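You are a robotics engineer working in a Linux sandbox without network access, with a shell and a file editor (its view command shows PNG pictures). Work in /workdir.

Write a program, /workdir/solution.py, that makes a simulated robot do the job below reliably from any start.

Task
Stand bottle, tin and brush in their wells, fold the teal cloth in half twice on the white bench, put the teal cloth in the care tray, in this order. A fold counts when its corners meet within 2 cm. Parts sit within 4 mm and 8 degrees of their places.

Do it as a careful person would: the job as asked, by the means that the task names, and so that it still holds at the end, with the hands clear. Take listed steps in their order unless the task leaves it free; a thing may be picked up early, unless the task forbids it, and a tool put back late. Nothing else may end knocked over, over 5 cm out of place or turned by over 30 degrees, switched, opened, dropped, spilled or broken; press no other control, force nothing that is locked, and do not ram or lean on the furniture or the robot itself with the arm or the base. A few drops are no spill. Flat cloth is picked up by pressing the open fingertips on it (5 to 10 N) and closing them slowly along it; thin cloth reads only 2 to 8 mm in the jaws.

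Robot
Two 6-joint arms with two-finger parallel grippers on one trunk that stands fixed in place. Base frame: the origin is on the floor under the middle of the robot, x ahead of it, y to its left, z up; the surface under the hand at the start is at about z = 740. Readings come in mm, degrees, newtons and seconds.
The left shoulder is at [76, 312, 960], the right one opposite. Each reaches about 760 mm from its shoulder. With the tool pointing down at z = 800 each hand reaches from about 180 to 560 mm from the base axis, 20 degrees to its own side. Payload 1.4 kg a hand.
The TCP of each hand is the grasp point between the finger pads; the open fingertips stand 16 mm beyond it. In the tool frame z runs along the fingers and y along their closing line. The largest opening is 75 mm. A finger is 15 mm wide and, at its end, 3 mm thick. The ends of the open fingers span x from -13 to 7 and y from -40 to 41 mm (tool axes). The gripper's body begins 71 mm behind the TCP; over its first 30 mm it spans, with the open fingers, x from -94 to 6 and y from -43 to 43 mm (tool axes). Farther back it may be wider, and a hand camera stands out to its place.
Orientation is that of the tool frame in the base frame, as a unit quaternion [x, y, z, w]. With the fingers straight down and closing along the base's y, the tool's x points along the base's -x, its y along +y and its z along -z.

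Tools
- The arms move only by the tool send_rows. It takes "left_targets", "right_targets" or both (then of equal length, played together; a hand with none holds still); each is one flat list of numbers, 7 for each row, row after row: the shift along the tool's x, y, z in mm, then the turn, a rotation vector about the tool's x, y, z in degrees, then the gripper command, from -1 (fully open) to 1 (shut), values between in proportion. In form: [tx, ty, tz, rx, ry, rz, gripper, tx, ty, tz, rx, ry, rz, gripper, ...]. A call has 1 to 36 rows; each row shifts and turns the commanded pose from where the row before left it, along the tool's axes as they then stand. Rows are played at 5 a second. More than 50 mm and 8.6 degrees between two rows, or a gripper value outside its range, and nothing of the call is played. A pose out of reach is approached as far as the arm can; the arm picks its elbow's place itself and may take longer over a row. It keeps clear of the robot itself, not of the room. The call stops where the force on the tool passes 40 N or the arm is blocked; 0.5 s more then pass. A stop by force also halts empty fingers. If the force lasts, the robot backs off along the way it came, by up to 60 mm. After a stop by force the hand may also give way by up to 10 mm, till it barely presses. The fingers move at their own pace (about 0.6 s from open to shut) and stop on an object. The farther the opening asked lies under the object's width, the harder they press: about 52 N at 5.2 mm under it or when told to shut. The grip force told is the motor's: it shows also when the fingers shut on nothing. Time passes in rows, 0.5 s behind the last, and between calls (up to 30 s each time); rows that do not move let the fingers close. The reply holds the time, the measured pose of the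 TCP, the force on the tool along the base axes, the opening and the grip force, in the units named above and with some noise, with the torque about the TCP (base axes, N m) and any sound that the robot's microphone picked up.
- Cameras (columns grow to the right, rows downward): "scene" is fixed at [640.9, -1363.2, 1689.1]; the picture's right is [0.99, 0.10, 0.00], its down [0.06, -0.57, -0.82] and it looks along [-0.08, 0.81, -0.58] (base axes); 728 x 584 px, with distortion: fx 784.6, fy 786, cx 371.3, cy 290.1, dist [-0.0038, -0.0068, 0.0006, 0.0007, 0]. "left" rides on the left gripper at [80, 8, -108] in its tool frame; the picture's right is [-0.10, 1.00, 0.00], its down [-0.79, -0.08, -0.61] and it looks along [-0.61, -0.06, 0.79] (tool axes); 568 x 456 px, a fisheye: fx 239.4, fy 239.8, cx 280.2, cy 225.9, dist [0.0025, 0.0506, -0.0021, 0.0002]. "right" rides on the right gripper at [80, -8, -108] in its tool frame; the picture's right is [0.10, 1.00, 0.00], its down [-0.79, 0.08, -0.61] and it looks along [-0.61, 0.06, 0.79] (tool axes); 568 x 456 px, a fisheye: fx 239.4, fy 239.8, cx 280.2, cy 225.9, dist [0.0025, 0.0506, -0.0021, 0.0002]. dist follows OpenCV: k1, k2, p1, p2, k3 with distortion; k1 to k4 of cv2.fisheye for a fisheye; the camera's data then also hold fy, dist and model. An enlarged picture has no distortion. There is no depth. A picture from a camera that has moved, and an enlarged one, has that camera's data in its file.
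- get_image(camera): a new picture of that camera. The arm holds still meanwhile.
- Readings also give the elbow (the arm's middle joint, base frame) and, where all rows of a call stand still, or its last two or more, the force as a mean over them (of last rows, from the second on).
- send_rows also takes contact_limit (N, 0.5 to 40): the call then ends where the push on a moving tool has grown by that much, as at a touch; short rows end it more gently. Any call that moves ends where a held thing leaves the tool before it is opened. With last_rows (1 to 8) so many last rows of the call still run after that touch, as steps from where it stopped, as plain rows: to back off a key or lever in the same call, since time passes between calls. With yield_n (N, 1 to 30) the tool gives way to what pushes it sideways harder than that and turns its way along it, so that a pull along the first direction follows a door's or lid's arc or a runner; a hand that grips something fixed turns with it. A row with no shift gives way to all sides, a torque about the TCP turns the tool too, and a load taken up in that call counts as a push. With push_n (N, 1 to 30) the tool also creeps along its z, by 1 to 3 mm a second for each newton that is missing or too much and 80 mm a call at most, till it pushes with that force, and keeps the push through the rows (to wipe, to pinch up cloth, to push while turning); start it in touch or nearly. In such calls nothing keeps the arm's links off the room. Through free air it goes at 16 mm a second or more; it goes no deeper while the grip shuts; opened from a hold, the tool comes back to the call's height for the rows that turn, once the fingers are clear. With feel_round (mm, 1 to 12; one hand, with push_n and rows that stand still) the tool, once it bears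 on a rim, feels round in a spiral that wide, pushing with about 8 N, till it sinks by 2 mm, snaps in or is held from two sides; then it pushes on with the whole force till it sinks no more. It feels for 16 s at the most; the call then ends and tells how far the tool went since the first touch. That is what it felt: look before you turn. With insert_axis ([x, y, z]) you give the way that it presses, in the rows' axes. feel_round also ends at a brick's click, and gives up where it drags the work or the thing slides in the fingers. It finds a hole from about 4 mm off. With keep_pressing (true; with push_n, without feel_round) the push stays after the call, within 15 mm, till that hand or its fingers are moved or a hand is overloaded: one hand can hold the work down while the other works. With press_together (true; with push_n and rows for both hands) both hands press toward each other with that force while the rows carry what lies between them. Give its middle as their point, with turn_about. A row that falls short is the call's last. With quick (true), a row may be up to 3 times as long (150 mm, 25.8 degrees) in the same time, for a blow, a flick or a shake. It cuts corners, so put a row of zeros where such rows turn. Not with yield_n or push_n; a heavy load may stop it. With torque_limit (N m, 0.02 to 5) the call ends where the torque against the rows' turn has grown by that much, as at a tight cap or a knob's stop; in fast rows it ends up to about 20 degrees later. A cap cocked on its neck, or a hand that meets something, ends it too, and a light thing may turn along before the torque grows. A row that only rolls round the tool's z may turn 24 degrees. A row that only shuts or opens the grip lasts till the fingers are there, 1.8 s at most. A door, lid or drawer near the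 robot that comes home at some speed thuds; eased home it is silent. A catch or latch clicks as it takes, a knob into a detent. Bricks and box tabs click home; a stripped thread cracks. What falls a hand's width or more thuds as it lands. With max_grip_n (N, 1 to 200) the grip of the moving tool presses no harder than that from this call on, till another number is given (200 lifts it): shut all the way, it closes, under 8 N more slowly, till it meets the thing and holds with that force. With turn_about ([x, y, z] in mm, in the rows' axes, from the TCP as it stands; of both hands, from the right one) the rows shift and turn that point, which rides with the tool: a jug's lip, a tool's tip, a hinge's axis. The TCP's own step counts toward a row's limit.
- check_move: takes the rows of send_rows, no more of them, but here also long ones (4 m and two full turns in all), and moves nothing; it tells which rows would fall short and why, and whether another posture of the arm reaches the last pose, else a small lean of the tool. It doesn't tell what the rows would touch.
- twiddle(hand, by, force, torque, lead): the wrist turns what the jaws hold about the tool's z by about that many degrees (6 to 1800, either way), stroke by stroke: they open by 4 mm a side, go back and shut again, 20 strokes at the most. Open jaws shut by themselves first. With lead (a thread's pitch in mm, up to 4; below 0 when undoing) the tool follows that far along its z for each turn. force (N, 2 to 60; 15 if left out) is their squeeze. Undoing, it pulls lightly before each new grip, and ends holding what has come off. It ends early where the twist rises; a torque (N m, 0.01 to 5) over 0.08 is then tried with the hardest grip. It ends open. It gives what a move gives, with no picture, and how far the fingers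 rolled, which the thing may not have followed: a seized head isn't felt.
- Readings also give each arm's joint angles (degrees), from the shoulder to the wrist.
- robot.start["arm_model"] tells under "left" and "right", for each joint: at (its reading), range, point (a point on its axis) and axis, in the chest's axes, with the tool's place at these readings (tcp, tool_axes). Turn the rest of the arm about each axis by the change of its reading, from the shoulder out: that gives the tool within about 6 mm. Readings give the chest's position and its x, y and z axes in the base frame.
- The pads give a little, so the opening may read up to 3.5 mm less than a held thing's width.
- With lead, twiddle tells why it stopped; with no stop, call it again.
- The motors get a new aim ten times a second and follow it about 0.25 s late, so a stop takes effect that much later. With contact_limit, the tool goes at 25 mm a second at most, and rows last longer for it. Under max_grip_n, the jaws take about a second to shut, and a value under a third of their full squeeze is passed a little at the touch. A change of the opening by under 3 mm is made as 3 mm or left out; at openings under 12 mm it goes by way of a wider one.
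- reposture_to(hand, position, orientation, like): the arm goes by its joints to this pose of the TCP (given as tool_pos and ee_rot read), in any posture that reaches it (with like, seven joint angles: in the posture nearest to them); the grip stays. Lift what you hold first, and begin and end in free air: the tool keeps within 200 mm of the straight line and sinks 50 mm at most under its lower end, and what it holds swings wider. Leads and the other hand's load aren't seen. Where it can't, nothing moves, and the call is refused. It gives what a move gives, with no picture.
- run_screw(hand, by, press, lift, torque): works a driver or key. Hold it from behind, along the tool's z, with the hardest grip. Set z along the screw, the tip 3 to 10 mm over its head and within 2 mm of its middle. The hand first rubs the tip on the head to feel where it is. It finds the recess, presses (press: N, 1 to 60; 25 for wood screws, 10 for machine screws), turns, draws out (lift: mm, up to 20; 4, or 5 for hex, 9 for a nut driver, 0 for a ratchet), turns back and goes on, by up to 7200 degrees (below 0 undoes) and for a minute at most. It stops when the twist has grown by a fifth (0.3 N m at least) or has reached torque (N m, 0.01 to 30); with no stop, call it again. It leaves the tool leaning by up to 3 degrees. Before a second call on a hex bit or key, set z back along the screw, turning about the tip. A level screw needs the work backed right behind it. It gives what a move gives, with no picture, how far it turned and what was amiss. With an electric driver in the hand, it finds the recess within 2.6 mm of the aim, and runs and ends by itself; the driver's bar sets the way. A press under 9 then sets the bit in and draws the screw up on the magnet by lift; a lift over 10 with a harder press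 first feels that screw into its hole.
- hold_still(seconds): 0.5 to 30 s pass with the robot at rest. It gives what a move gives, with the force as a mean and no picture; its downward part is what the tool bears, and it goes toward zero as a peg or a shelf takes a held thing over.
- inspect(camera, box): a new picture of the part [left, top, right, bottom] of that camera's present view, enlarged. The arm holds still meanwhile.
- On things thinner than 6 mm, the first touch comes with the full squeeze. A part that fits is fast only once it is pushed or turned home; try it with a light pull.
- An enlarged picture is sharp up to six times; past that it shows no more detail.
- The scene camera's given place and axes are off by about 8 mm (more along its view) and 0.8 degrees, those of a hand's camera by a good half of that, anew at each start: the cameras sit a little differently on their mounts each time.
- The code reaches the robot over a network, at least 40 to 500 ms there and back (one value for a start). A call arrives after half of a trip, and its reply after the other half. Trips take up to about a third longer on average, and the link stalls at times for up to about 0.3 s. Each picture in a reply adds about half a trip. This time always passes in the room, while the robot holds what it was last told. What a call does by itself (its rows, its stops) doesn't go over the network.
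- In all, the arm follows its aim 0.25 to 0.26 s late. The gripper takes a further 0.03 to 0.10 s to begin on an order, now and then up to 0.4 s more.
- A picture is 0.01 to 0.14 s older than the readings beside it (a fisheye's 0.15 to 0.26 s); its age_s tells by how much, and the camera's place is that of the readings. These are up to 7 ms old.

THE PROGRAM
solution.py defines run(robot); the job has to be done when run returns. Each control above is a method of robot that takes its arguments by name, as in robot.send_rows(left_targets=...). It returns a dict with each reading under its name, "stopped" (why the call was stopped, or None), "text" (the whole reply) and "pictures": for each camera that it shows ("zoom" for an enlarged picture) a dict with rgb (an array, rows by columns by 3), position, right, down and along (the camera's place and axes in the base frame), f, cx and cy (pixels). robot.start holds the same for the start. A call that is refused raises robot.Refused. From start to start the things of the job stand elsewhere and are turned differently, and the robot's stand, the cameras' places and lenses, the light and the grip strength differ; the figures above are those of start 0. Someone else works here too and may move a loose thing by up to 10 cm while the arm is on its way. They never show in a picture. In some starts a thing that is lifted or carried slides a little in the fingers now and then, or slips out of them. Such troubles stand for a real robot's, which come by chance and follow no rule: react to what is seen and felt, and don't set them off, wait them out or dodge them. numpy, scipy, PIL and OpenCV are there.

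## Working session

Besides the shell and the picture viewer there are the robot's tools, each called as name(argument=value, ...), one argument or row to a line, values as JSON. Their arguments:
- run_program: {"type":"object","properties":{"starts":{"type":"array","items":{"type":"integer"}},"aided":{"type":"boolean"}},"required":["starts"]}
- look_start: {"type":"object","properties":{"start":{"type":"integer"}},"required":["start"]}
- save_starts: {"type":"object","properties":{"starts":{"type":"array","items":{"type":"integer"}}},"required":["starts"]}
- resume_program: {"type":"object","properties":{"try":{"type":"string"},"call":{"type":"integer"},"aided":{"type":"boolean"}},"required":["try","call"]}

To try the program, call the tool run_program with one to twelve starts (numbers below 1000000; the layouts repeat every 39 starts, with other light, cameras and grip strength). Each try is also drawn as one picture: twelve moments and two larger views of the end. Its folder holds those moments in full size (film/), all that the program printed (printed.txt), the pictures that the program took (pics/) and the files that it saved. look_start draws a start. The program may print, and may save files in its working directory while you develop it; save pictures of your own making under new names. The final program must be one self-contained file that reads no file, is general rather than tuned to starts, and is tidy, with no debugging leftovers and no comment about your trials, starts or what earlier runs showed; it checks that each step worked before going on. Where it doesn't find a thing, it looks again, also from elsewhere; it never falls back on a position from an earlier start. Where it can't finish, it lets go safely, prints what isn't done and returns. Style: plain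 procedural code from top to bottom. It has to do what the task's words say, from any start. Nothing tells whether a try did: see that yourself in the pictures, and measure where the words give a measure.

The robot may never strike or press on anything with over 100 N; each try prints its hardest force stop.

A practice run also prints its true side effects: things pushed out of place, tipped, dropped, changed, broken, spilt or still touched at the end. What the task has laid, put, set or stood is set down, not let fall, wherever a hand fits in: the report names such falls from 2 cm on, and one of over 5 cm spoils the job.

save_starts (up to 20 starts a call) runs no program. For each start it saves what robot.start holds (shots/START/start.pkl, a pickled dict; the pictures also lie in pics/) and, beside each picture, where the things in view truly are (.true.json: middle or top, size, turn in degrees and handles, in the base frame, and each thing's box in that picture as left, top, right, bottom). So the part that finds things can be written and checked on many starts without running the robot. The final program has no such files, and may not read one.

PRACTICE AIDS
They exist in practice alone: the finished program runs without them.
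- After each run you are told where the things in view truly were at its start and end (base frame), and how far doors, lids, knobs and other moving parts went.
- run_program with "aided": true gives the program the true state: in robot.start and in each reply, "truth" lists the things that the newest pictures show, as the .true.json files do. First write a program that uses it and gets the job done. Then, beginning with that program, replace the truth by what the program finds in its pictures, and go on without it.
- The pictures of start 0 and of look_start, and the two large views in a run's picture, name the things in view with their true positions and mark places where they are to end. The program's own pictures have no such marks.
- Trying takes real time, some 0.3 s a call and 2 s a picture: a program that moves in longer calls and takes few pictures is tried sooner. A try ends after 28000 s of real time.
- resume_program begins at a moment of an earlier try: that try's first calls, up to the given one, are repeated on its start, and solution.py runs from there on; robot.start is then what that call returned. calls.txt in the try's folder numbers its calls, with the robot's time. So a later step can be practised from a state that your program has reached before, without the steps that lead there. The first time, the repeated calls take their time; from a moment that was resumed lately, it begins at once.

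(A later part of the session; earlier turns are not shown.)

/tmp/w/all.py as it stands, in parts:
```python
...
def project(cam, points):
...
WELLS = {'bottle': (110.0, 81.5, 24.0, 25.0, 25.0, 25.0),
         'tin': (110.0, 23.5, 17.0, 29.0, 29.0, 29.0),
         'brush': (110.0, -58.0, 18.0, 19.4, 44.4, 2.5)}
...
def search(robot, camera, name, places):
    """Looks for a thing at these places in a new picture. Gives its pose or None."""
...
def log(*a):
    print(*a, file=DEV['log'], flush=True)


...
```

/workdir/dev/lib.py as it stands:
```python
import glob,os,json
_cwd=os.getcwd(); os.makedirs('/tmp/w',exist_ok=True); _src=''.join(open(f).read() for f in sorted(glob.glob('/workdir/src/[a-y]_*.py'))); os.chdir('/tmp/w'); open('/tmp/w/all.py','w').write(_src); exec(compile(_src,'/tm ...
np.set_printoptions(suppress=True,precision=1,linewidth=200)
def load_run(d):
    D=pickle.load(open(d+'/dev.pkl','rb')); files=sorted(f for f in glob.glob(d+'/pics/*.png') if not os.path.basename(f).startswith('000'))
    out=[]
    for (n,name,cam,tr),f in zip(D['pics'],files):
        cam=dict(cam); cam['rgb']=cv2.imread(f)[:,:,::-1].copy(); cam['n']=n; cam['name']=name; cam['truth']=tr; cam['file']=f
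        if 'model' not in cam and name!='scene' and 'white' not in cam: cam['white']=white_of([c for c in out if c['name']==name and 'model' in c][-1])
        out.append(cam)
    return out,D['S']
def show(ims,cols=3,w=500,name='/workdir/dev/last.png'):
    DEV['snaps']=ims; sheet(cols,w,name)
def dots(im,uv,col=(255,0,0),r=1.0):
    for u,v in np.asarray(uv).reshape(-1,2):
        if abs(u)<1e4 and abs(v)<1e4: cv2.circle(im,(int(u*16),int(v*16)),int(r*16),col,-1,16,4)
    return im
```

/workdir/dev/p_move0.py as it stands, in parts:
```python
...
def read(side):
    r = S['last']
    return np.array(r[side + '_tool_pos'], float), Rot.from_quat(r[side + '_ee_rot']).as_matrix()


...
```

```bash
cd /workdir && grep -vE "^  #[0-9]+ picture|learn" runs/038_start12/log.txt | sed -n '/^PLAN/,$p' | cut -c1-260 | head -70
```

```text
PLAN bottle right 9.095328084878293 [591.6 254.2 740.5] [ 500.  -288.4  744. ]
  #47 t53.7 r n1 p[ 250.3 -299.6 1000.5] d[0.5 0.3 0.4] dR[-0.2 -0.1 -0. ] F[0.5 0.6 0.1] w74.9 g0.1  
  #48 t58.6 r n21 p[538.4 197.7 916.6] d[-0.9 -0.7  1.6] dR[-0.1  0.1 -0.3] F[ 0.  -0.6 -0.1] w74.9 g0.1  
  #49 t59.5 r n1 p[539.  197.3 916.4] d[-0.  -0.9  1. ] dR[-0.   0.1 -0.2] F[-1.7 -2.1 -0.4] w74.9 g0.0  
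  FIT free bottle [0.65] foot [589.3 258.8 743.3] tilt [ 0.8 -0.1]  true [594.0, 247.0, 797.0] tilt 0 err [-3.9 11.6  3.3]
  #52 t61.3 r n3 p[539.2 203.6 844.3] d[ 1.8 -0.1  3.4] dR[ 0.2 -0.2 -0.3] F[-0.2 -1.2  2.2] w74.9 g0.1  
  #53 t62.1 r n1 p[539.4 203.5 844.6] d[ 1.3 -0.2  2.7] dR[ 0.2 -0.1 -0.1] F[-0.4  0.3  1. ] w74.9 g0.1  
  FIT free bottle [0.71] foot [586.2 256.6 743.9] tilt [ 0.3 -0.7]  true [594.0, 247.0, 797.0] tilt 0 err [-7.5  9.   3.8]
  #56 t64.3 r n5 p[569.7 238.1 815. ] d[-0.3 -2.2 -4. ] dR[-0.1  0.2  0.2] F[-9.9 -8.9  0.7] w74.9 g0.0  
  #57 t65.3 r n2 p[581.9 252.3 829.5] d[1.2 0.6 8.6] dR[ 1.  -0.7  0.1] F[-9.5 -9.7  2.6] w74.9 g0.1  
  FIT free bottle [0.24] foot [590.4 263.7 741.8] tilt [-1.5  1. ]  true [594.0, 247.0, 797.0] tilt 0 err [-5.  17.8  1.7]
  #59 t67.9 r n8 p[536.  205.  844.5] d[ 1.7  2.1 -8. ] dR[-0.6  0.5  0.1] F[ 4.4  5.5 -1. ] w74.9 g0.1  
PLAN bottle right 13.099314509776384 [586.2 256.6 743.9] [ 500.  -288.4  744. ]
  #60 t69.9 r n1 p[535.  203.1 840.7] d[  0.8   0.3 -11.8] dR[-0.7  0.6 -0. ] F[2.4 1.9 0. ] w74.9 g0.0  
  #61 t71.1 r n2 p[534.4 200.4 900.9] d[  0.6   0.3 -14.3] dR[-0.6  0.9 -0.2] F[-0.3  0.5 -4.6] w74.9 g0.0  
  #62 t71.9 r n1 p[533.7 200.7 899.4] d[ -0.2   0.5 -11.5] dR[-0.6  0.8 -0.1] F[ 0.7  0.2 -1.7] w74.9 g0.0  
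  FIT free bottle [0.78] foot [589.7 257.7 744.4] tilt [ 0.7 -0.2]  true [594.0, 247.0, 797.0] tilt 0 err [-3.6 10.5  4.4]
  #65 t73.5 r n2 p[538.2 204.4 845.4] d[0.1 2.2 3.4] dR[-0.1 -0.1  0.1] F[-1.   1.   2.4] w74.9 g0.1  
  #66 t74.3 r n1 p[538.2 204.4 845.7] d[0.  1.6 2.7] dR[-0. -0.  0.] F[-0.8 -0.3  1.8] w74.9 g0.0  
  FIT free bottle [0.72] foot [588.5 253.8 743.7] tilt [ 0.5 -0.4]  true [594.0, 247.0, 797.0] tilt 0 err [-5.1  6.3  3.7]
  #69 t76.5 r n5 p[572.8 235.7 814.5] d[-1.1 -0.2 -4.4] dR[-0.3  0.2 -0. ] F[-10.6 -11.8   3.7] w74.9 g0.1  
  #70 t77.5 r n2 p[582.6 245.8 822.4] d[-1.  -0.9  1. ] dR[ 0.1 -0.1 -0.1] F[-9.5 -9.8  2.3] w74.9 g0.1  
  FIT free bottle [0.77] foot [597.9 265.3 758.6] tilt [-1.1 -2.2]  true [594.0, 247.0, 797.0] tilt 0 err [ 2.7 16.  18.6]
  #72 t79.9 r n7 p[535.8 196.7 840.4] d[ 0.2  0.4 -6.1] dR[-0.5  0.6 -0. ] F[ 6.3  7.1 -3.7] w74.9 g0.0  
PLAN bottle left 25.031525391709387 [597.9 265.3 758.6] [388.5  -7.2 741.5]
  #73 t88.2 r n21 p[ 252.4 -300.  1001.6] d[2.7 0.2 1.6] dR[-0.5  0.   0.5] F[ 2.9 -0.9  2.3] w74.9 g0.1  
  #74 t89.1 l n1 p[248.5 298.1 998. ] d[-1.4 -1.3 -1.7] dR[0.1 0.2 0.1] F[0.7 0.  0.2] w74.9 g0.1  
  #75 t92.1 l n12 p[560.6 267.7 916.4] d[-1.9  2.2  1.4] dR[-0.1 -0.   0.5] F[-4.3  1.  -1.3] w74.9 g0.1  
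  #76 t93.0 l n1 p[560.7 267.8 916.6] d[-1.4  1.7  1.2] dR[-0.1 -0.   0.4] F[-3.2 -0.3 -0.2] w74.9 g0.1  
  FIT free bottle [0.0] foot [597.9 265.3 758.6] tilt [-1.1 -2.2]  true [594.0, 247.0, 797.0] tilt 0 err [ 2.7 16.  18.6]
spot bottle left False [589.5 254.4 740. ] 0.9336446505915645
  FIT free bottle [0.87] foot [591.1 255.  740.2] tilt [-0.7 -0.3]  true [594.0, 247.0, 797.0] tilt 0 err [-3.6  7.7  0.2]
PLAN bottle right 8.918168135454529 [591.1 255.  740.2] [ 500.  -288.4  744. ]
  #81 t97.7 l n10 p[248.8 300.1 998.4] d[-1.   0.  -1.6] dR[ 0.2 -0.3 -0.3] F[3.  0.6 1.6] w74.9 g0.1  
  #82 t98.5 r n1 p[ 252.4 -300.2 1001.6] d[ 1.9 -0.1  1. ] dR[-0.4  0.1  0.2] F[ 1.7  0.5 -0.2] w74.9 g0.1  
  #83 t103.5 r n21 p[541.3 196.1 914.8] d[ 3.8 -3.5 -0.2] dR[-0.2  0.1 -0.3] F[ 5.8  6.6 -0.5] w74.9 g0.1  
  #84 t104.4 r n1 p[539.9 197.4 914. ] d[ 1.2 -1.2 -0.9] dR[-0.2  0.1 -0.2] F[-1.3 -0.2  0.2] w74.9 g0.0  
  FIT free bottle [0.64] foot [589.6 258.5 742.9] tilt [0.9 0. ]  true [594.0, 247.0, 797.0] tilt 0 err [-3.5 11.5  2.9]
  #87 t106.2 r n3 p[539.7 202.8 843.6] d[ 1.9 -0.6  3. ] dR[-0.1 -0.  -0.1] F[-3.  -2.9  3. ] w74.9 g0.0  
  #88 t107.0 r n1 p[539.8 202.8 844. ] d[ 1.4 -0.5  2.5] dR[-0.1 -0.  -0.1] F[ 0.  -0.5  0.6] w74.9 g0.0  
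  FIT free bottle [0.74] foot [586.5 257.  743.8] tilt [-0.2 -1.1]  true [594.0, 247.0, 797.0] tilt 0 err [-7.7  8.8  3.8]
  #91 t109.2 r n5 p[569.8 238.8 814.1] d[ 0.1 -1.7 -5. ] dR[-0.4  0.2  0.1] F[-8.9 -9.9  2. ] w74.9 g0.2  
  #92 t110.3 r n2 p[582.  251.8 830.5] d[1.9 0.6 8.8] dR[ 0.9 -0.8  0.2] F[0.8 0.4 0.1] w74.9 g0.1  
  FIT free bottle [0.08] foot [587.7 257.1 744. ] tilt [-0.4 -0.7]  true [594.0, 247.0, 797.0] tilt 0 err [-6.7  9.4  4. ]
  #94 t112.7 r n7 p[535.4 202.8 845.3] d[ 0.7  0.8 -8. ] dR[-0.6  0.6 -0.1] F[ 5.1  5.1 -2. ] w74.9 g0.0  
PLAN bottle right 13.208216830082911 [586.5 257.  743.8] [ 500.  -288.4  744. ]
  #95 t114.7 r n1 p[535.7 203.4 846.1] d[ 1.   1.4 -7.2] dR[-0.5  0.6 -0.1] F[ 3.9  4.3 -0.4] w74.9 g0.1  
  #96 t115.7 r n2 p[532.9 198.6 899.3] d[ -0.5  -1.3 -16. ] dR[-1.2  1.2 -0. ] F[-0.7 -1.7 -3.3] w74.9 g0.1  
  #97 t116.6 r n1 p[532.6 198.8 898.9] d[ -0.7  -0.7 -11.6] dR[-0.8  0.8 -0.1] F[ 0.6 -0.4 -1. ] w74.9 g0.1  
  FIT free bottle [0.78] foot [589.2 258.2 744.6] tilt [ 0.7 -0.1]  true [594.0, 247.0, 797.0] tilt 0 err [-4.  11.1  4.6]
  #100 t118.2 r n2 p[537.6 202.9 841.8] d[ 0.1  0.4 -0.5] dR[-0.2  0.3 -0.1] F[1.5 1.4 1.9] w74.9 g0.1  
  #101 t119.0 r n1 p[537.1 203.5 842.2] d[-0.5  0.8  0.1] dR[-0.1  0.1 -0.1] F[-0.3  0.   1.2] w74.9 g0.1  
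  FIT free bottle [0.71] foot [587.5 254.4 744. ] tilt [ 0.6 -0.3]  true [594.0, 247.0, 797.0] tilt 0 err [-5.9  7.1  4. ]
  #104 t121.2 r n5 p[570.8 237.  818.1] d[-2.8 -0.4 -3.6] dR[-0.2  0.5  0. ] F[-9.6 -9.6  2.4] w74.9 g0.0  
  #105 t122.2 r n2 p[583.9 250.1 828.6] d[-0.8  2.   7.9] dR[ 0.8 -0.5  0.2] F[ -9.7 -10.4   1.8] w74.9 g0.1  
  FIT free bottle [0.25] foot [599.2 266.3 741.6] tilt [ 0.6 -0. ]  true [594.0, 247.0, 797.0] tilt 0 err [ 5.9 19.3  1.6]
  #107 t124.8 r n8 p[537.7 202.5 843.6] d[ 0.8  2.5 -8. ] dR[-0.6  0.5 -0.1] F[ 4.6  6.1 -2.6] w74.9 g0.1  
  #108 t129.7 r n21 p[ 251.8 -298.1 1002.2] d[2.1 2.4 2.1] dR[-0.6  0.3  0.4] F[-3.5  1.9 -2.4] w74.9 g0.0  
spot bottle scene False [592. 255. 740.] 0.8990008752060782
  FIT free bottle [0.93] foot [591.6 254.2 740.5] tilt [ 0.4 -0.7]  true [594.0, 247.0, 797.0] tilt 0 err [-2.   6.5  0.5]
PLAN bottle right 9.09265651657481 [591.6 254.2 740.5] [ 500.  -288.4  744. ]
  #111 t133.0 r n1 p[ 251.6 -298.2 1002.3] d[1.3 1.6 1.5] dR[-0.4  0.3  0.3] F[ 0.3  0.9 -0.3] w74.9 g0.0  
  #112 t137.9 r n21 p[541.4 196.5 913.9] d[ 2.3 -1.8 -1.2] dR[-0.5  0.4 -0.5] F[-2.2 -1.7  0.2] w74.9 g0.1  
  #113 t138.7 r n1 p[541.4 196.5 914. ] d[ 1.6 -1.3 -0.7] dR[-0.4  0.4 -0.5] F[-1.6 -2.2  0.4] w74.9 g0.0  
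  FIT free bottle [0.66] foot [589.  258.6 743.1] tilt [ 0.9 -0. ]  true [594.0, 247.0, 797.0] tilt 0 err [-4.1 11.6  3.1]
  #116 t140.6 r n3 p[540.7 203.5 843.6] d[ 3.4 -0.1  2.9] dR[-0.  -0.1 -0.3] F[1.4 0.  1.4] w74.9 g0.1  
  #117 t141.4 r n1 p[540.8 203.5 843.8] d[ 2.5 -0.1  2.2] dR[-0.  -0.1 -0.2] F[ 1.2 -0.4  0.3] w74.9 g0.1  
  FIT free bottle [0.73] foot [586.1 256.8 744. ] tilt [ 0.3 -0.6]  true [594.0, 247.0, 797.0] tilt 0 err [-7.6  9.2  4. ]
  #120 t143.7 r n5 p[569.1 237.5 813.6] d[ 0.4 -2.8 -6.1] dR[-0.5  0.3 -0.2] F[ -9.6 -10.3   2.1] w74.9 g0.1  
  #121 t144.9 r n2 p[582.7 250.9 825.5] d[ 2.8 -1.6  2.4] dR[ 0.5 -0.4 -0.3] F[-11.5 -12.3   4.2] w74.9 g0.1  
```

```bash
cd /workdir && grep -E " l n[0-9]+ " runs/038_start24/log.txt | sed -n '1,400p' | awk -F'#' '{split($2,a," "); if (a[1]>295 && a[1]<310) print}' | cut -c1-120; grep -h "meet the other" runs/*/log.txt | wc -l; grep -l "meet the other" runs/*/log.txt; grep -h "TEXT" runs/03[3-9]*/log.txt runs/04*/log.txt | sed 's/[0-9.]\+/N/g' | sort | uniq -c | sort -rn | cut -c1-220
```

```text
  #296 t450.2 l n18 p[397.9 331.2 820.2] d[0.6 2.1 4.2] dR[ 0.5 -0.5  0.2] F[-0.4 -0.7 -1. ] w23.8 g0.2  
  #297 t451.7 l n1 p[398.4 331.6 821.1] d[1.1 2.5 5.2] dR[ 0.4 -0.8  0.2] F[ 0.6 -0.3  0.1] w75.0 g0.1  
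  #298 t453.9 l n6 p[390.8 263.3 869.3] d[0.4 2.6 3.3] dR[ 0.7 -0.4 -0. ] F[ 0.   0.3 -2.4] w75.0 g0.1  
  #299 t455.0 l n1 p[391.1 263.4 869.1] d[0.7 2.7 3.1] dR[ 0.6 -0.4 -0. ] F[ 0.1  0.5 -0.4] w75.0 g0.1  
  #301 t457.9 l n6 p[ 321.2  299.2 1004.8] d[ 1.3 -1.   4.9] dR[ 0.9 -0.8 -0.2] F[4.8 1.3 1.9] w75.0 g0.1  
57
runs/013_start117/log.txt
runs/013_start21/log.txt
runs/013_start23/log.txt
runs/013_start39/log.txt
runs/013_start60/log.txt
runs/013_start62/log.txt
runs/013_start78/log.txt
runs/013_start99/log.txt
runs/019_start1/log.txt
runs/019_start38/log.txt
runs/038_start24/log.txt
      9      TEXT ['left hand out of reach, approached as far as the arm can: row N (row N: joint N at its end (N is at the shoulder); short by N mm and N degrees)']
      2      TEXT ["right hand out of reach, approached as far as the arm can: row N (row N: the arm would meet the robot's body; short by N mm and N degrees)"]
      1      TEXT ['right hand out of reach, approached as far as the arm can: row N (row N: the arm would meet the other arm; short by N mm and N degrees)']
```

```bash
cd /workdir && cat > dev/a40.py <<'EOF'
exec(open('/workdir/dev/lib.py').read())
import sys,re
rows=[]
for d in sorted(sum([glob.glob(f'runs/{r}_start*') for r in sys.argv[1:]],[])):
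    try: D=pickle.load(open(d+'/dev.pkl','rb'))
    except Exception: continue
    L=open(d+'/log.txt').read().split('\n')
    P={n:cam for n,name,cam,tr in D['pics']}
    i=0
    for i,l in enumerate(L):
        if l.startswith('PLAN'):
            j=next((k for k in range(i+1,len(L)) if L[k].startswith(('PLAN','DONE'))),len(L))
            seg=L[i:j]
            h=next((k for k,x in enumerate(seg) if 'FIT held' in x),None)
            fits=[k for k,x in enumerate(seg[:h]) if 'FIT free' in x]
            side=l.split()[2]
            fits=[k for k in fits if 'picture '+side in seg[k-1]]
            if not fits: continue
            k=fits[-1] if h is not None else fits[min(2,len(fits)-1)]
            n=int(seg[k-1].split('#')[1].split()[0]); cam=P[n]
            R=cam['hand'][1]
            rows.append((l.split()[1],round(np.degrees(np.arccos(-R[2,2]))),side,float(re.search(r'\[([\d.]+)\]',seg[k]).group(1)),h is not None,d[5:]))
for name in WELLS:
    print(name,' '.join(f"{r[1]}{r[2][0]}:{r[3]}{'' if r[4] else '!'+r[5]}" for r in sorted(rows) if r[0]==name))
EOF
python3 dev/a40.py 013 014 015 016 017 018 019 020 035 038 2>&1 | cut -c1-2500
```

```text
Traceback (most recent call last):
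  File "/workdir/dev/a40.py", line 22, in <module>
    rows.append((l.split()[1],round(np.degrees(np.arccos(-R[2,2]))),side,float(re.search(r'\[([\d.]+)\]',seg[k]).group(1)),h is not None,d[5:]))
                                                                               ^^^^^^^^^^^^^^^^^^^^^^^^^^^^^^^^^^^^^^^
AttributeError: 'NoneType' object has no attribute 'group'
```

```bash
cd /workdir && sed -i "s/float(re.search(r'\\\\\[(\[\\\\d.\]+)\\\\\]',seg\[k\]).group(1))/float(re.search(r'([\\\\d.]+)',seg[k]).group(1))/" dev/a40.py && grep -n "rows.append" dev/a40.py && python3 dev/a40.py 013 014 015 016 017 018 019 020 035 038 2>&1 | cut -c1-2500
```

```text
22:            rows.append((l.split()[1],round(np.degrees(np.arccos(-R[2,2]))),side,float(re.search(r'([\d.]+)',seg[k]).group(1)),h is not None,d[5:]))
bottle 14l:0.9 14r:0.94 15l:0.8 15l:0.81 15l:0.82 15l:0.82 15l:0.83 15l:0.84 15l:0.87 15l:0.89 15l:0.9 15l:0.9 15l:0.9 15l:0.9 15l:0.93 15l:0.94 15l:0.94 15r:0.91 15r:0.92!035_start16 15r:0.93 15r:0.93 15r:0.93 15r:0.93 15r:0.93 15r:0.94 15r:0.94 15r:0.95 15r:0.95 15r:0.95 15r:0.96 15r:0.96 15r:0.96 24l:0.87!020_start1 24l:0.87!020_start1 24l:0.87!020_start1 24l:0.87!020_start1 24l:0.88!020_start1 24l:0.89!020_start1 24l:0.89!020_start1 24l:0.89!020_start1 24l:0.89!020_start1 24l:0.93 25l:0.87!038_start12 25l:0.88!020_start1 25l:0.89!020_start1 25l:0.89!020_start1 25l:0.89 25l:0.9 25l:0.92 25l:0.92 25r:0.93 25r:0.94 25r:0.96 25r:0.97 25r:0.97 25r:0.97 25r:0.98 25r:0.98 25r:0.98 25r:0.98 25r:0.98 25r:0.99 30l:0.91 30l:0.92 30l:0.92 30l:0.92 30l:0.95 30r:0.76 30r:0.88 30r:0.9 30r:0.98 35l:0.94 35r:0.8!019_start1 35r:0.8!019_start1 35r:0.8!019_start1 35r:0.81!019_start1 35r:0.81!019_start1 35r:0.81!019_start1 35r:0.82!019_start1 35r:0.82!019_start1 35r:0.83!019_start1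 35r:0.9 35r:0.92 35r:0.92 35r:0.93 39l:0.96 40r:0.93 45l:0.83 50l:0.73 60l:0.68 60l:0.77 65l:0.77 65l:0.78 71r:0.11!038_start12 71r:0.17!038_start12 71r:0.19!038_start12 71r:0.21!038_start12 71r:0.22!038_start12 71r:0.24!038_start12 71r:0.25!038_start12 71r:0.27!038_start12 71r:0.28!038_start12 71r:0.77!038_start12 72r:0.08!038_start12
tin 14l:0.95 14l:0.96 14l:0.97 14l:0.97 14l:0.99 15l:0.0!019_start7 15l:0.9!019_start13 15l:0.95 15l:0.96!035_start24 15l:0.96 15l:0.96 15l:0.96 15l:0.96 15l:0.96 15l:0.97 15l:0.98 15l:0.98 15l:0.98 15l:0.99!038_start15 15l:0.99 15l:0.99 15l:0.99 15l:0.99 15l:0.99 15l:1.0 15r:0.65 16l:0.97!019_start7 18l:0.96!019_start7 19l:0.21!019_start7 19l:0.22!019_start7 19l:0.99 20l:0.45!019_start7 20l:0.94 20l:0.94 20l:0.99!019_start7 21l:0.99 23l:0.91!020_start7 25l:0.99 26l:0.99 30r:0.72 30r:0.73 30r:0.75 30r:0.76 30r:0.77 30r:0.78 30r:0.78 30r:0.79 30r:0.79 30r:0.8 30r:0.8 30r:0.81 30r:0.81 30r:0.81 30r:0.81 30r:0.81 30r:0.84 30r:0.84 30r:0.86 35l:0.92 35r:0.72 35r:0.76 35r:0.8 35r:0.8 35r:0.81 35r:0.81 35r:0.82 35r:0.83 35r:0.83 35r:0.84 35r:0.85 35r:0.86 35r:0.86 35r:0.88 35r:0.93 37l:0.92!019_start7 40l:0.92 40r:0.81 40r:0.84 40r:0.9 45l:0.94 45l:0.94 45l:0.95 45r:0.93 50l:0.91 50l:0.94 56r:0.95!019_start1
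brush 0r:1.0 0r:1.0 0r:1.0 1l:0.94!019_start1 4r:1.0 5r:0.99 5r:1.0 5r:1.0 5r:1.0 5r:1.0 5r:1.0 5r:1.0 5r:1.0 5r:1.0 5r:1.0 5r:1.0 5r:1.0 5r:1.0 6r:1.0 6r:1.0 6r:1.0 7r:0.0!019_start20 10l:0.98 10r:0.0!019_start20 10r:0.49!019_start20 10r:1.0 12r:0.43!019_start20 14l:0.99 14l:1.0 15l:0.0!019_start5 15l:0.94!019_start38 15l:0.96 15l:0.97!019_start5 15l:0.97 15l:0.97 15l:0.98!035_start16 15l:0.98 15l:0.98 15l:0.98 15l:0.99!038_start7 15l:0.99 15l:0.99 15l:0.99 15l:0.99 15l:0.99 15l:0.99 15l:0.99 15l:0.99 15l:0.99 15l:0.99 15l:0.99 15l:1.0!019_start20 15l:1.0!019_start38 15l:1.0!020_start36 15l:1.0 15l:1.0 15l:1.0 15l:1.0 15l:1.0 15l:1.0 15l:1.0 15l:1.0 15l:1.0 15l:1.0 15l:1.0 15l:1.0 15l:1.0 15r:0.33!019_start20 15r:0.97 15r:0.98 15r:0.98 15r:0.98 15r:0.99 15r:1.0 15r:1.0 15r:1.0 15r:1.0 15r:1.0 16r:0.99 16r:1.0 19l:1.0!019_start7 20l:1.0 20r:0.84!019_start20 20r:1.0 25r:0.98 25r:1.0 45l:1.0 46l:0.99 51r:0.0!019_start5 51r:0.0!019_start5 51r:0.0!019_start5 51r:0.23!019_start5 51r:0.29!019_start5 74l:0.96!019_start13
```

```bash
cd /workdir && grep -vE "learn" runs/038_start17/log.txt | sed -n '/^DONE bottle/,$p' | cut -c1-200 | tail -75; ls runs/038_start17/pics | tail -22 | tr '\n' ' '; cat runs/038_start17/printed.txt | tail; ls runs/038_start17
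```

```text
  #146 t182.4 r n1 p[420.8 -15.2 819. ] d[0.4 0.9 1.9] dR[ 0.3 -0.2 -0.2] F[0.1 0.1 0.8] w74.5 g0.2  
  #147 picture right 
  #148 picture right zoom
  FIT free tin [0.68] foot [440.8   0.7 740.7] tilt [0.2 0.1]  true [431.0, 7.0, 757.0] tilt 0 err [ 9.9 -6.3 -0.3]
  #149 t184.3 r n3 p[429.2  -8.7 785.3] d[-2.2 -1.5 -2. ] dR[-0.2  0.2 -0.2] F[-2.5 -1.7  1.4] w74.5 g0.0  
  #150 t185.4 r n2 p[436.7  -3.1 777.8] d[-2.4 -2.2 -2.1] dR[-0.5  0.3 -0.2] F[-1.5 -1.6  0.4] w74.5 g0.0  
  #151 picture right zoom
  FIT free tin [0.72] foot [440.9   1.  740.5] tilt [0.3 0.1]  true [431.0, 7.0, 757.0] tilt 0 err [ 9.9 -5.9 -0.5]
  #152 t186.7 r n1 p[438.8  -1.4 778.3] d[-0.9 -1.7 -0.9] dR[-0.4  0.2 -0.2] F[-1.4 -0.9  0.1] w74.5 g0.0  
  #153 t187.5 r n1 p[439.2  -0.7 778.4] d[ 0.7 -0.7  0.4] dR[-0.1 -0.2 -0.2] F[0.2 0.4 0.8] w74.5 g0.1  
  #154 t189.3 r n1 p[439.5  -0.2 778.1] d[ 1.  -0.2  0.1] dR[-0.1 -0.1 -0.1] F[-1.3 -1.6 -0.4] w46.4 g51.7  
  #155 t190.6 r n3 p[435.9  -3.6 790.8] d[-3.6 -3.4 -8.2] dR[-0.7  0.7 -0.1] F[ 1.2  1.  -2. ] w46.4 g52.0  
  #156 t191.7 r n2 p[436.3  -3.  797.5] d[-3.2 -2.8 -9.7] dR[-0.8  0.8 -0.1] F[-1.9 -1.7 -1.3] w46.4 g52.2  
  #157 picture right zoom
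  #158 picture right zoom
  FIT held tin [0.66, 0.66] foot [436.5  -1.9 760.5] tilt [1.1 0.8] change [-0.9 -0.7  0.9] [-0.  -0.  -0.1] true [428.0, 4.0, 776.0] tilt 1 err [ 8.8 -5.6  0.5]
  #159 t196.4 r n21 p[ 384.2 -135.5  821.2] d[-130.6   71.3   -5. ] dR[ -0.8  -0.4 -16.7] F[-0.4 -0.5  0.1] w0.0 g38.9  stopped in row 10 (right hand): the held thing left the tool; the commanded pose
  #160 t197.9 r n1 p[ 383.9 -135.2  821.2] d[-0.3  0.3  0. ] dR[-0. -0. -0.] F[-0.2  1.1 -0.5] w75.0 g0.0  
  #161 t199.2 r n3 p[ 383.3 -135.5  912.1] d[-0.7 -0.2 -2.9] dR[0.  0.4 0.1] F[-0.1  0.4 -3.8] w75.0 g0.1  
  #162 picture right 
  #163 picture right zoom
  FIT free tin [0.0] foot [ 384.8 -134.1  740. ] tilt [0. 0.]  true [371.0, -63.0, 764.0] tilt 87 err [ 13.8 -71.1  -8. ]
  #164 picture right 
spot tin right False None 0.0
  #165 t202.4 l n8 p[320.3 300.3 998.9] d[ 0.3  0.3 -1.1] dR[ 0.1 -0.   0.1] F[-2.7  0.1 -1.1] w62.2 g0.1  
  #165 t202.4 r n8 p[ 250.2 -298.7  997.2] d[ 0.2  1.3 -2.8] dR[0.2 0.3 0.4] F[ 1.   1.1 -0.6] w75.0 g0.0  
  #166 picture scene zoom
find_tray 0 [ 403.8 -230.5   -0.4] 77 178
  #167 t203.8 l n2 p[ 254.1  299.4 1002. ] d[ 4.  -0.5  2. ] dR[ 0.1 -0.3  0.2] F[ 3.2 -0.3  3.1] w62.2 g0.0  
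  #168 picture scene 
spot tin scene False None 0.0
  #169 t205.4 l n3 p[317.2 301.7 944.8] d[-2.9  1.6 -0.2] dR[-0.2  0.3  0.2] F[-6.2 -0.5 -2.9] w62.2 g0.0  
  #170 t206.3 l n1 p[317.9 301.2 944.9] d[-1.3  0.7 -0. ] dR[-0.1 -0.1  0.1] F[-1.9 -1.3 -0.6] w62.2 g0.1  
  #171 picture left 
spot tin left False [376.  -41.2 740. ] 0.8767636357554188
  #172 picture left zoom
  FIT free tin [0.06] foot [380.1 -41.2 740. ] tilt [0.1 0. ]  true [371.0, -63.0, 764.0] tilt 87 err [ 9.1 21.8 -8. ]
spot tin left False None 0.0
  #173 t208.7 l n5 p[455.7 370.4 945.6] d[1.7 0.9 0.5] dR[ 0.4 -0.7 -0.2] F[-9.5 -2.  -4.1] w62.2 g0.0  
  #174 t209.6 l n1 p[455.8 370.2 945.8] d[1.3 0.5 0.5] dR[ 0.2 -0.5 -0.1] F[-3.5 -0.8 -0.4] w62.2 g0.0  
  #175 picture left 
spot tin left False None 0.0
  #176 t212.0 l n7 p[422.3 130.7 942.3] d[-0.3 -0.2 -2.7] dR[ 0.   0.7 -0.3] F[ 0.   0.4 -2.9] w62.2 g0.1  
  #177 t212.8 l n1 p[422.3 130.8 942. ] d[-0.2 -0.1 -2.2] dR[ 0.   0.6 -0.2] F[ 1.7 -0.3  0.2] w62.2 g0.0  
  #178 picture left 
spot tin left False [376. -51. 740.] 0.577118607554194
  #179 picture left zoom
  FIT free tin [0.07] foot [380.5 -46.7 740. ] tilt [-0.  -0.1]  true [371.0, -63.0, 764.0] tilt 87 err [ 9.5 16.3 -8. ]
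spot tin left False None 0.0
  #180 t216.0 l n9 p[255.5  72.3 944.9] d[ 2.6  2.1 -0. ] dR[0.  0.4 0.4] F[ 5.2 -3.3  0.5] w62.2 g0.1  
  #181 t216.9 l n1 p[255.4  72.4 944.7] d[ 1.7  1.6 -0.2] dR[0.2 0.3 0.3] F[ 0.5 -1.2  0.5] w62.2 g0.1  
  #182 picture left 
spot tin left False [379. -57. 740.] 0.6391866472838642
  #183 picture left zoom
  FIT free tin [0.0] foot [379. -57. 740.] tilt [0. 0.]  true [371.0, -63.0, 764.0] tilt 87 err [ 8.  6. -8.]
spot tin left False None 0.0
  #184 t220.1 l n9 p[252.6 298.6 999.4] d[ 2.5 -1.3 -0.7] dR[ 0.3 -0.6  0.4] F[ 2.1 -0.3  2.2] w62.2 g0.1  
  #185 t221.4 r n3 p[ 317.4 -300.8  945.8] d[-2.6 -0.8  0.8] dR[ 0.  -0.1  0.1] F[-5.3 -0.1 -3.3] w75.0 g0.1  
  #186 t222.3 r n1 p[ 318.6 -300.6  945.7] d[-0.6 -0.3  0.4] dR[ 0.1 -0.1 -0.1] F[-1.8  1.2 -0.6] w75.0 g0.1  
  #187 picture right 
spot tin right False None 0.0
  #188 t224.2 r n5 p[ 453.1 -369.7  948.3] d[-0.9 -0.2  3.3] dR[-0.  -0.1 -0.2] F[-10.5   1.9  -3.7] w75.0 g0.0  
  #189 t225.1 r n1 p[ 453.7 -369.6  948.4] d[-0.  -0.1  2.3] dR[-0.  -0.3 -0.1] F[-2.7  1.2 -1.9] w75.0 g0.1  
  #190 picture right 
spot tin right False None 0.0
  #191 t228.1 r n10 p[ 423.4 -130.5  944.3] d[ 0.9  0.4 -0.7] dR[ 0.1  0.  -0.2] F[6.4 4.4 2.9] w75.0 g0.0  
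  #192 t229.0 r n1 p[ 423.2 -130.6  944. ] d[ 0.4  0.2 -0.8] dR[-0.   0.1 -0.2] F[2.8 2.  0.4] w75.0 g0.0  
  #193 picture right 
spot tin right False None 0.0
  #194 t231.2 r n6 p[253.4 -69.8 943.5] d[ 0.6  0.4 -1.4] dR[-0.2  0.3  0.2] F[ 1.1 -0.3 -2.3] w75.0 g0.2  
  #195 t232.1 r n1 p[253.3 -70.1 943.5] d[ 0.3 -0.  -1. ] dR[-0.1  0.2  0.1] F[1.4 1.4 0.4] w75.0 g0.0  
  #196 picture right 
spot tin right False None 0.0
  #197 t235.0 r n9 p[ 251.9 -301.3  999. ] d[ 1.9 -1.3 -1.1] dR[-0.4 -0.7 -0.2] F[2.6 1.  1.3] w75.0 g0.0  
real time 362.7676193714142
197_left.json 197_left.png 198_zoom.json 198_zoom.png 201_left.json 201_left.png 204_left.json 204_left.png 205_zoom.json 205_zoom.png 209_left.json 209_left.png 210_zoom.json 210_zoom.png 214_right.json 214_right.png 217_right.json 217_right.png 221_right.json 221_right.png 224_right.json 224_right.png Not done: stand the tin in its well; stand the brush in its well; fold the cloth in half; fold it in half again; put it in the tray
calls.txt
dev.pkl
film
film.png
log.txt
pics
printed.txt
solution.py
```

```bash
cd /workdir && cat > dev/a41.py <<'EOF'
exec(open('/workdir/dev/lib.py').read())
P,S0=load_run('runs/038_start17')
ims=[]
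for c in P:
    if c['n'] in (157,162,163,168,171,172,178,179,183,193):
        im=c['rgb']
        if 'model' in c:
            u,v=project(c,np.array([380,-67,764.])).astype(int); r=45
            im=im[max(v-r,0):v+r,max(u-r,0):u+r]
        ims.append(im.copy())
show(ims,5,340)
print([c['truth'].get('wax tin') for c in P if c['n'] in (163,168,171,193)])
EOF
python3 dev/a41.py
```

```text
[{'name': 'wax tin', 'centre': [371.0, -63.0, 764.0], 'size': [48.0, 48.0, 32.0], 'yaw': 1.0, 'tilt': 87, 'foot_top_z': [730.0, 799.0]}, {'name': 'wax tin', 'centre': [371.0, -63.0, 764.0], 'size': [48.0, 48.0, 32.0], 'yaw': 1.0, 'tilt': 87, 'foot_top_z': [730.0, 799.0]}, {'name': 'wax tin', 'centre': [371.0, -63.0, 764.0], 'size': [48.0, 48.0, 32.0], 'yaw': 1.0, 'tilt': 87, 'foot_top_z': [730.0, 799.0]}, {'name': 'wax tin', 'centre': [371.0, -63.0, 764.0], 'size': [48.0, 48.0, 32.0], 'yaw': 1.0, 'tilt': 87, 'foot_top_z': [730.0, 799.0]}]
```

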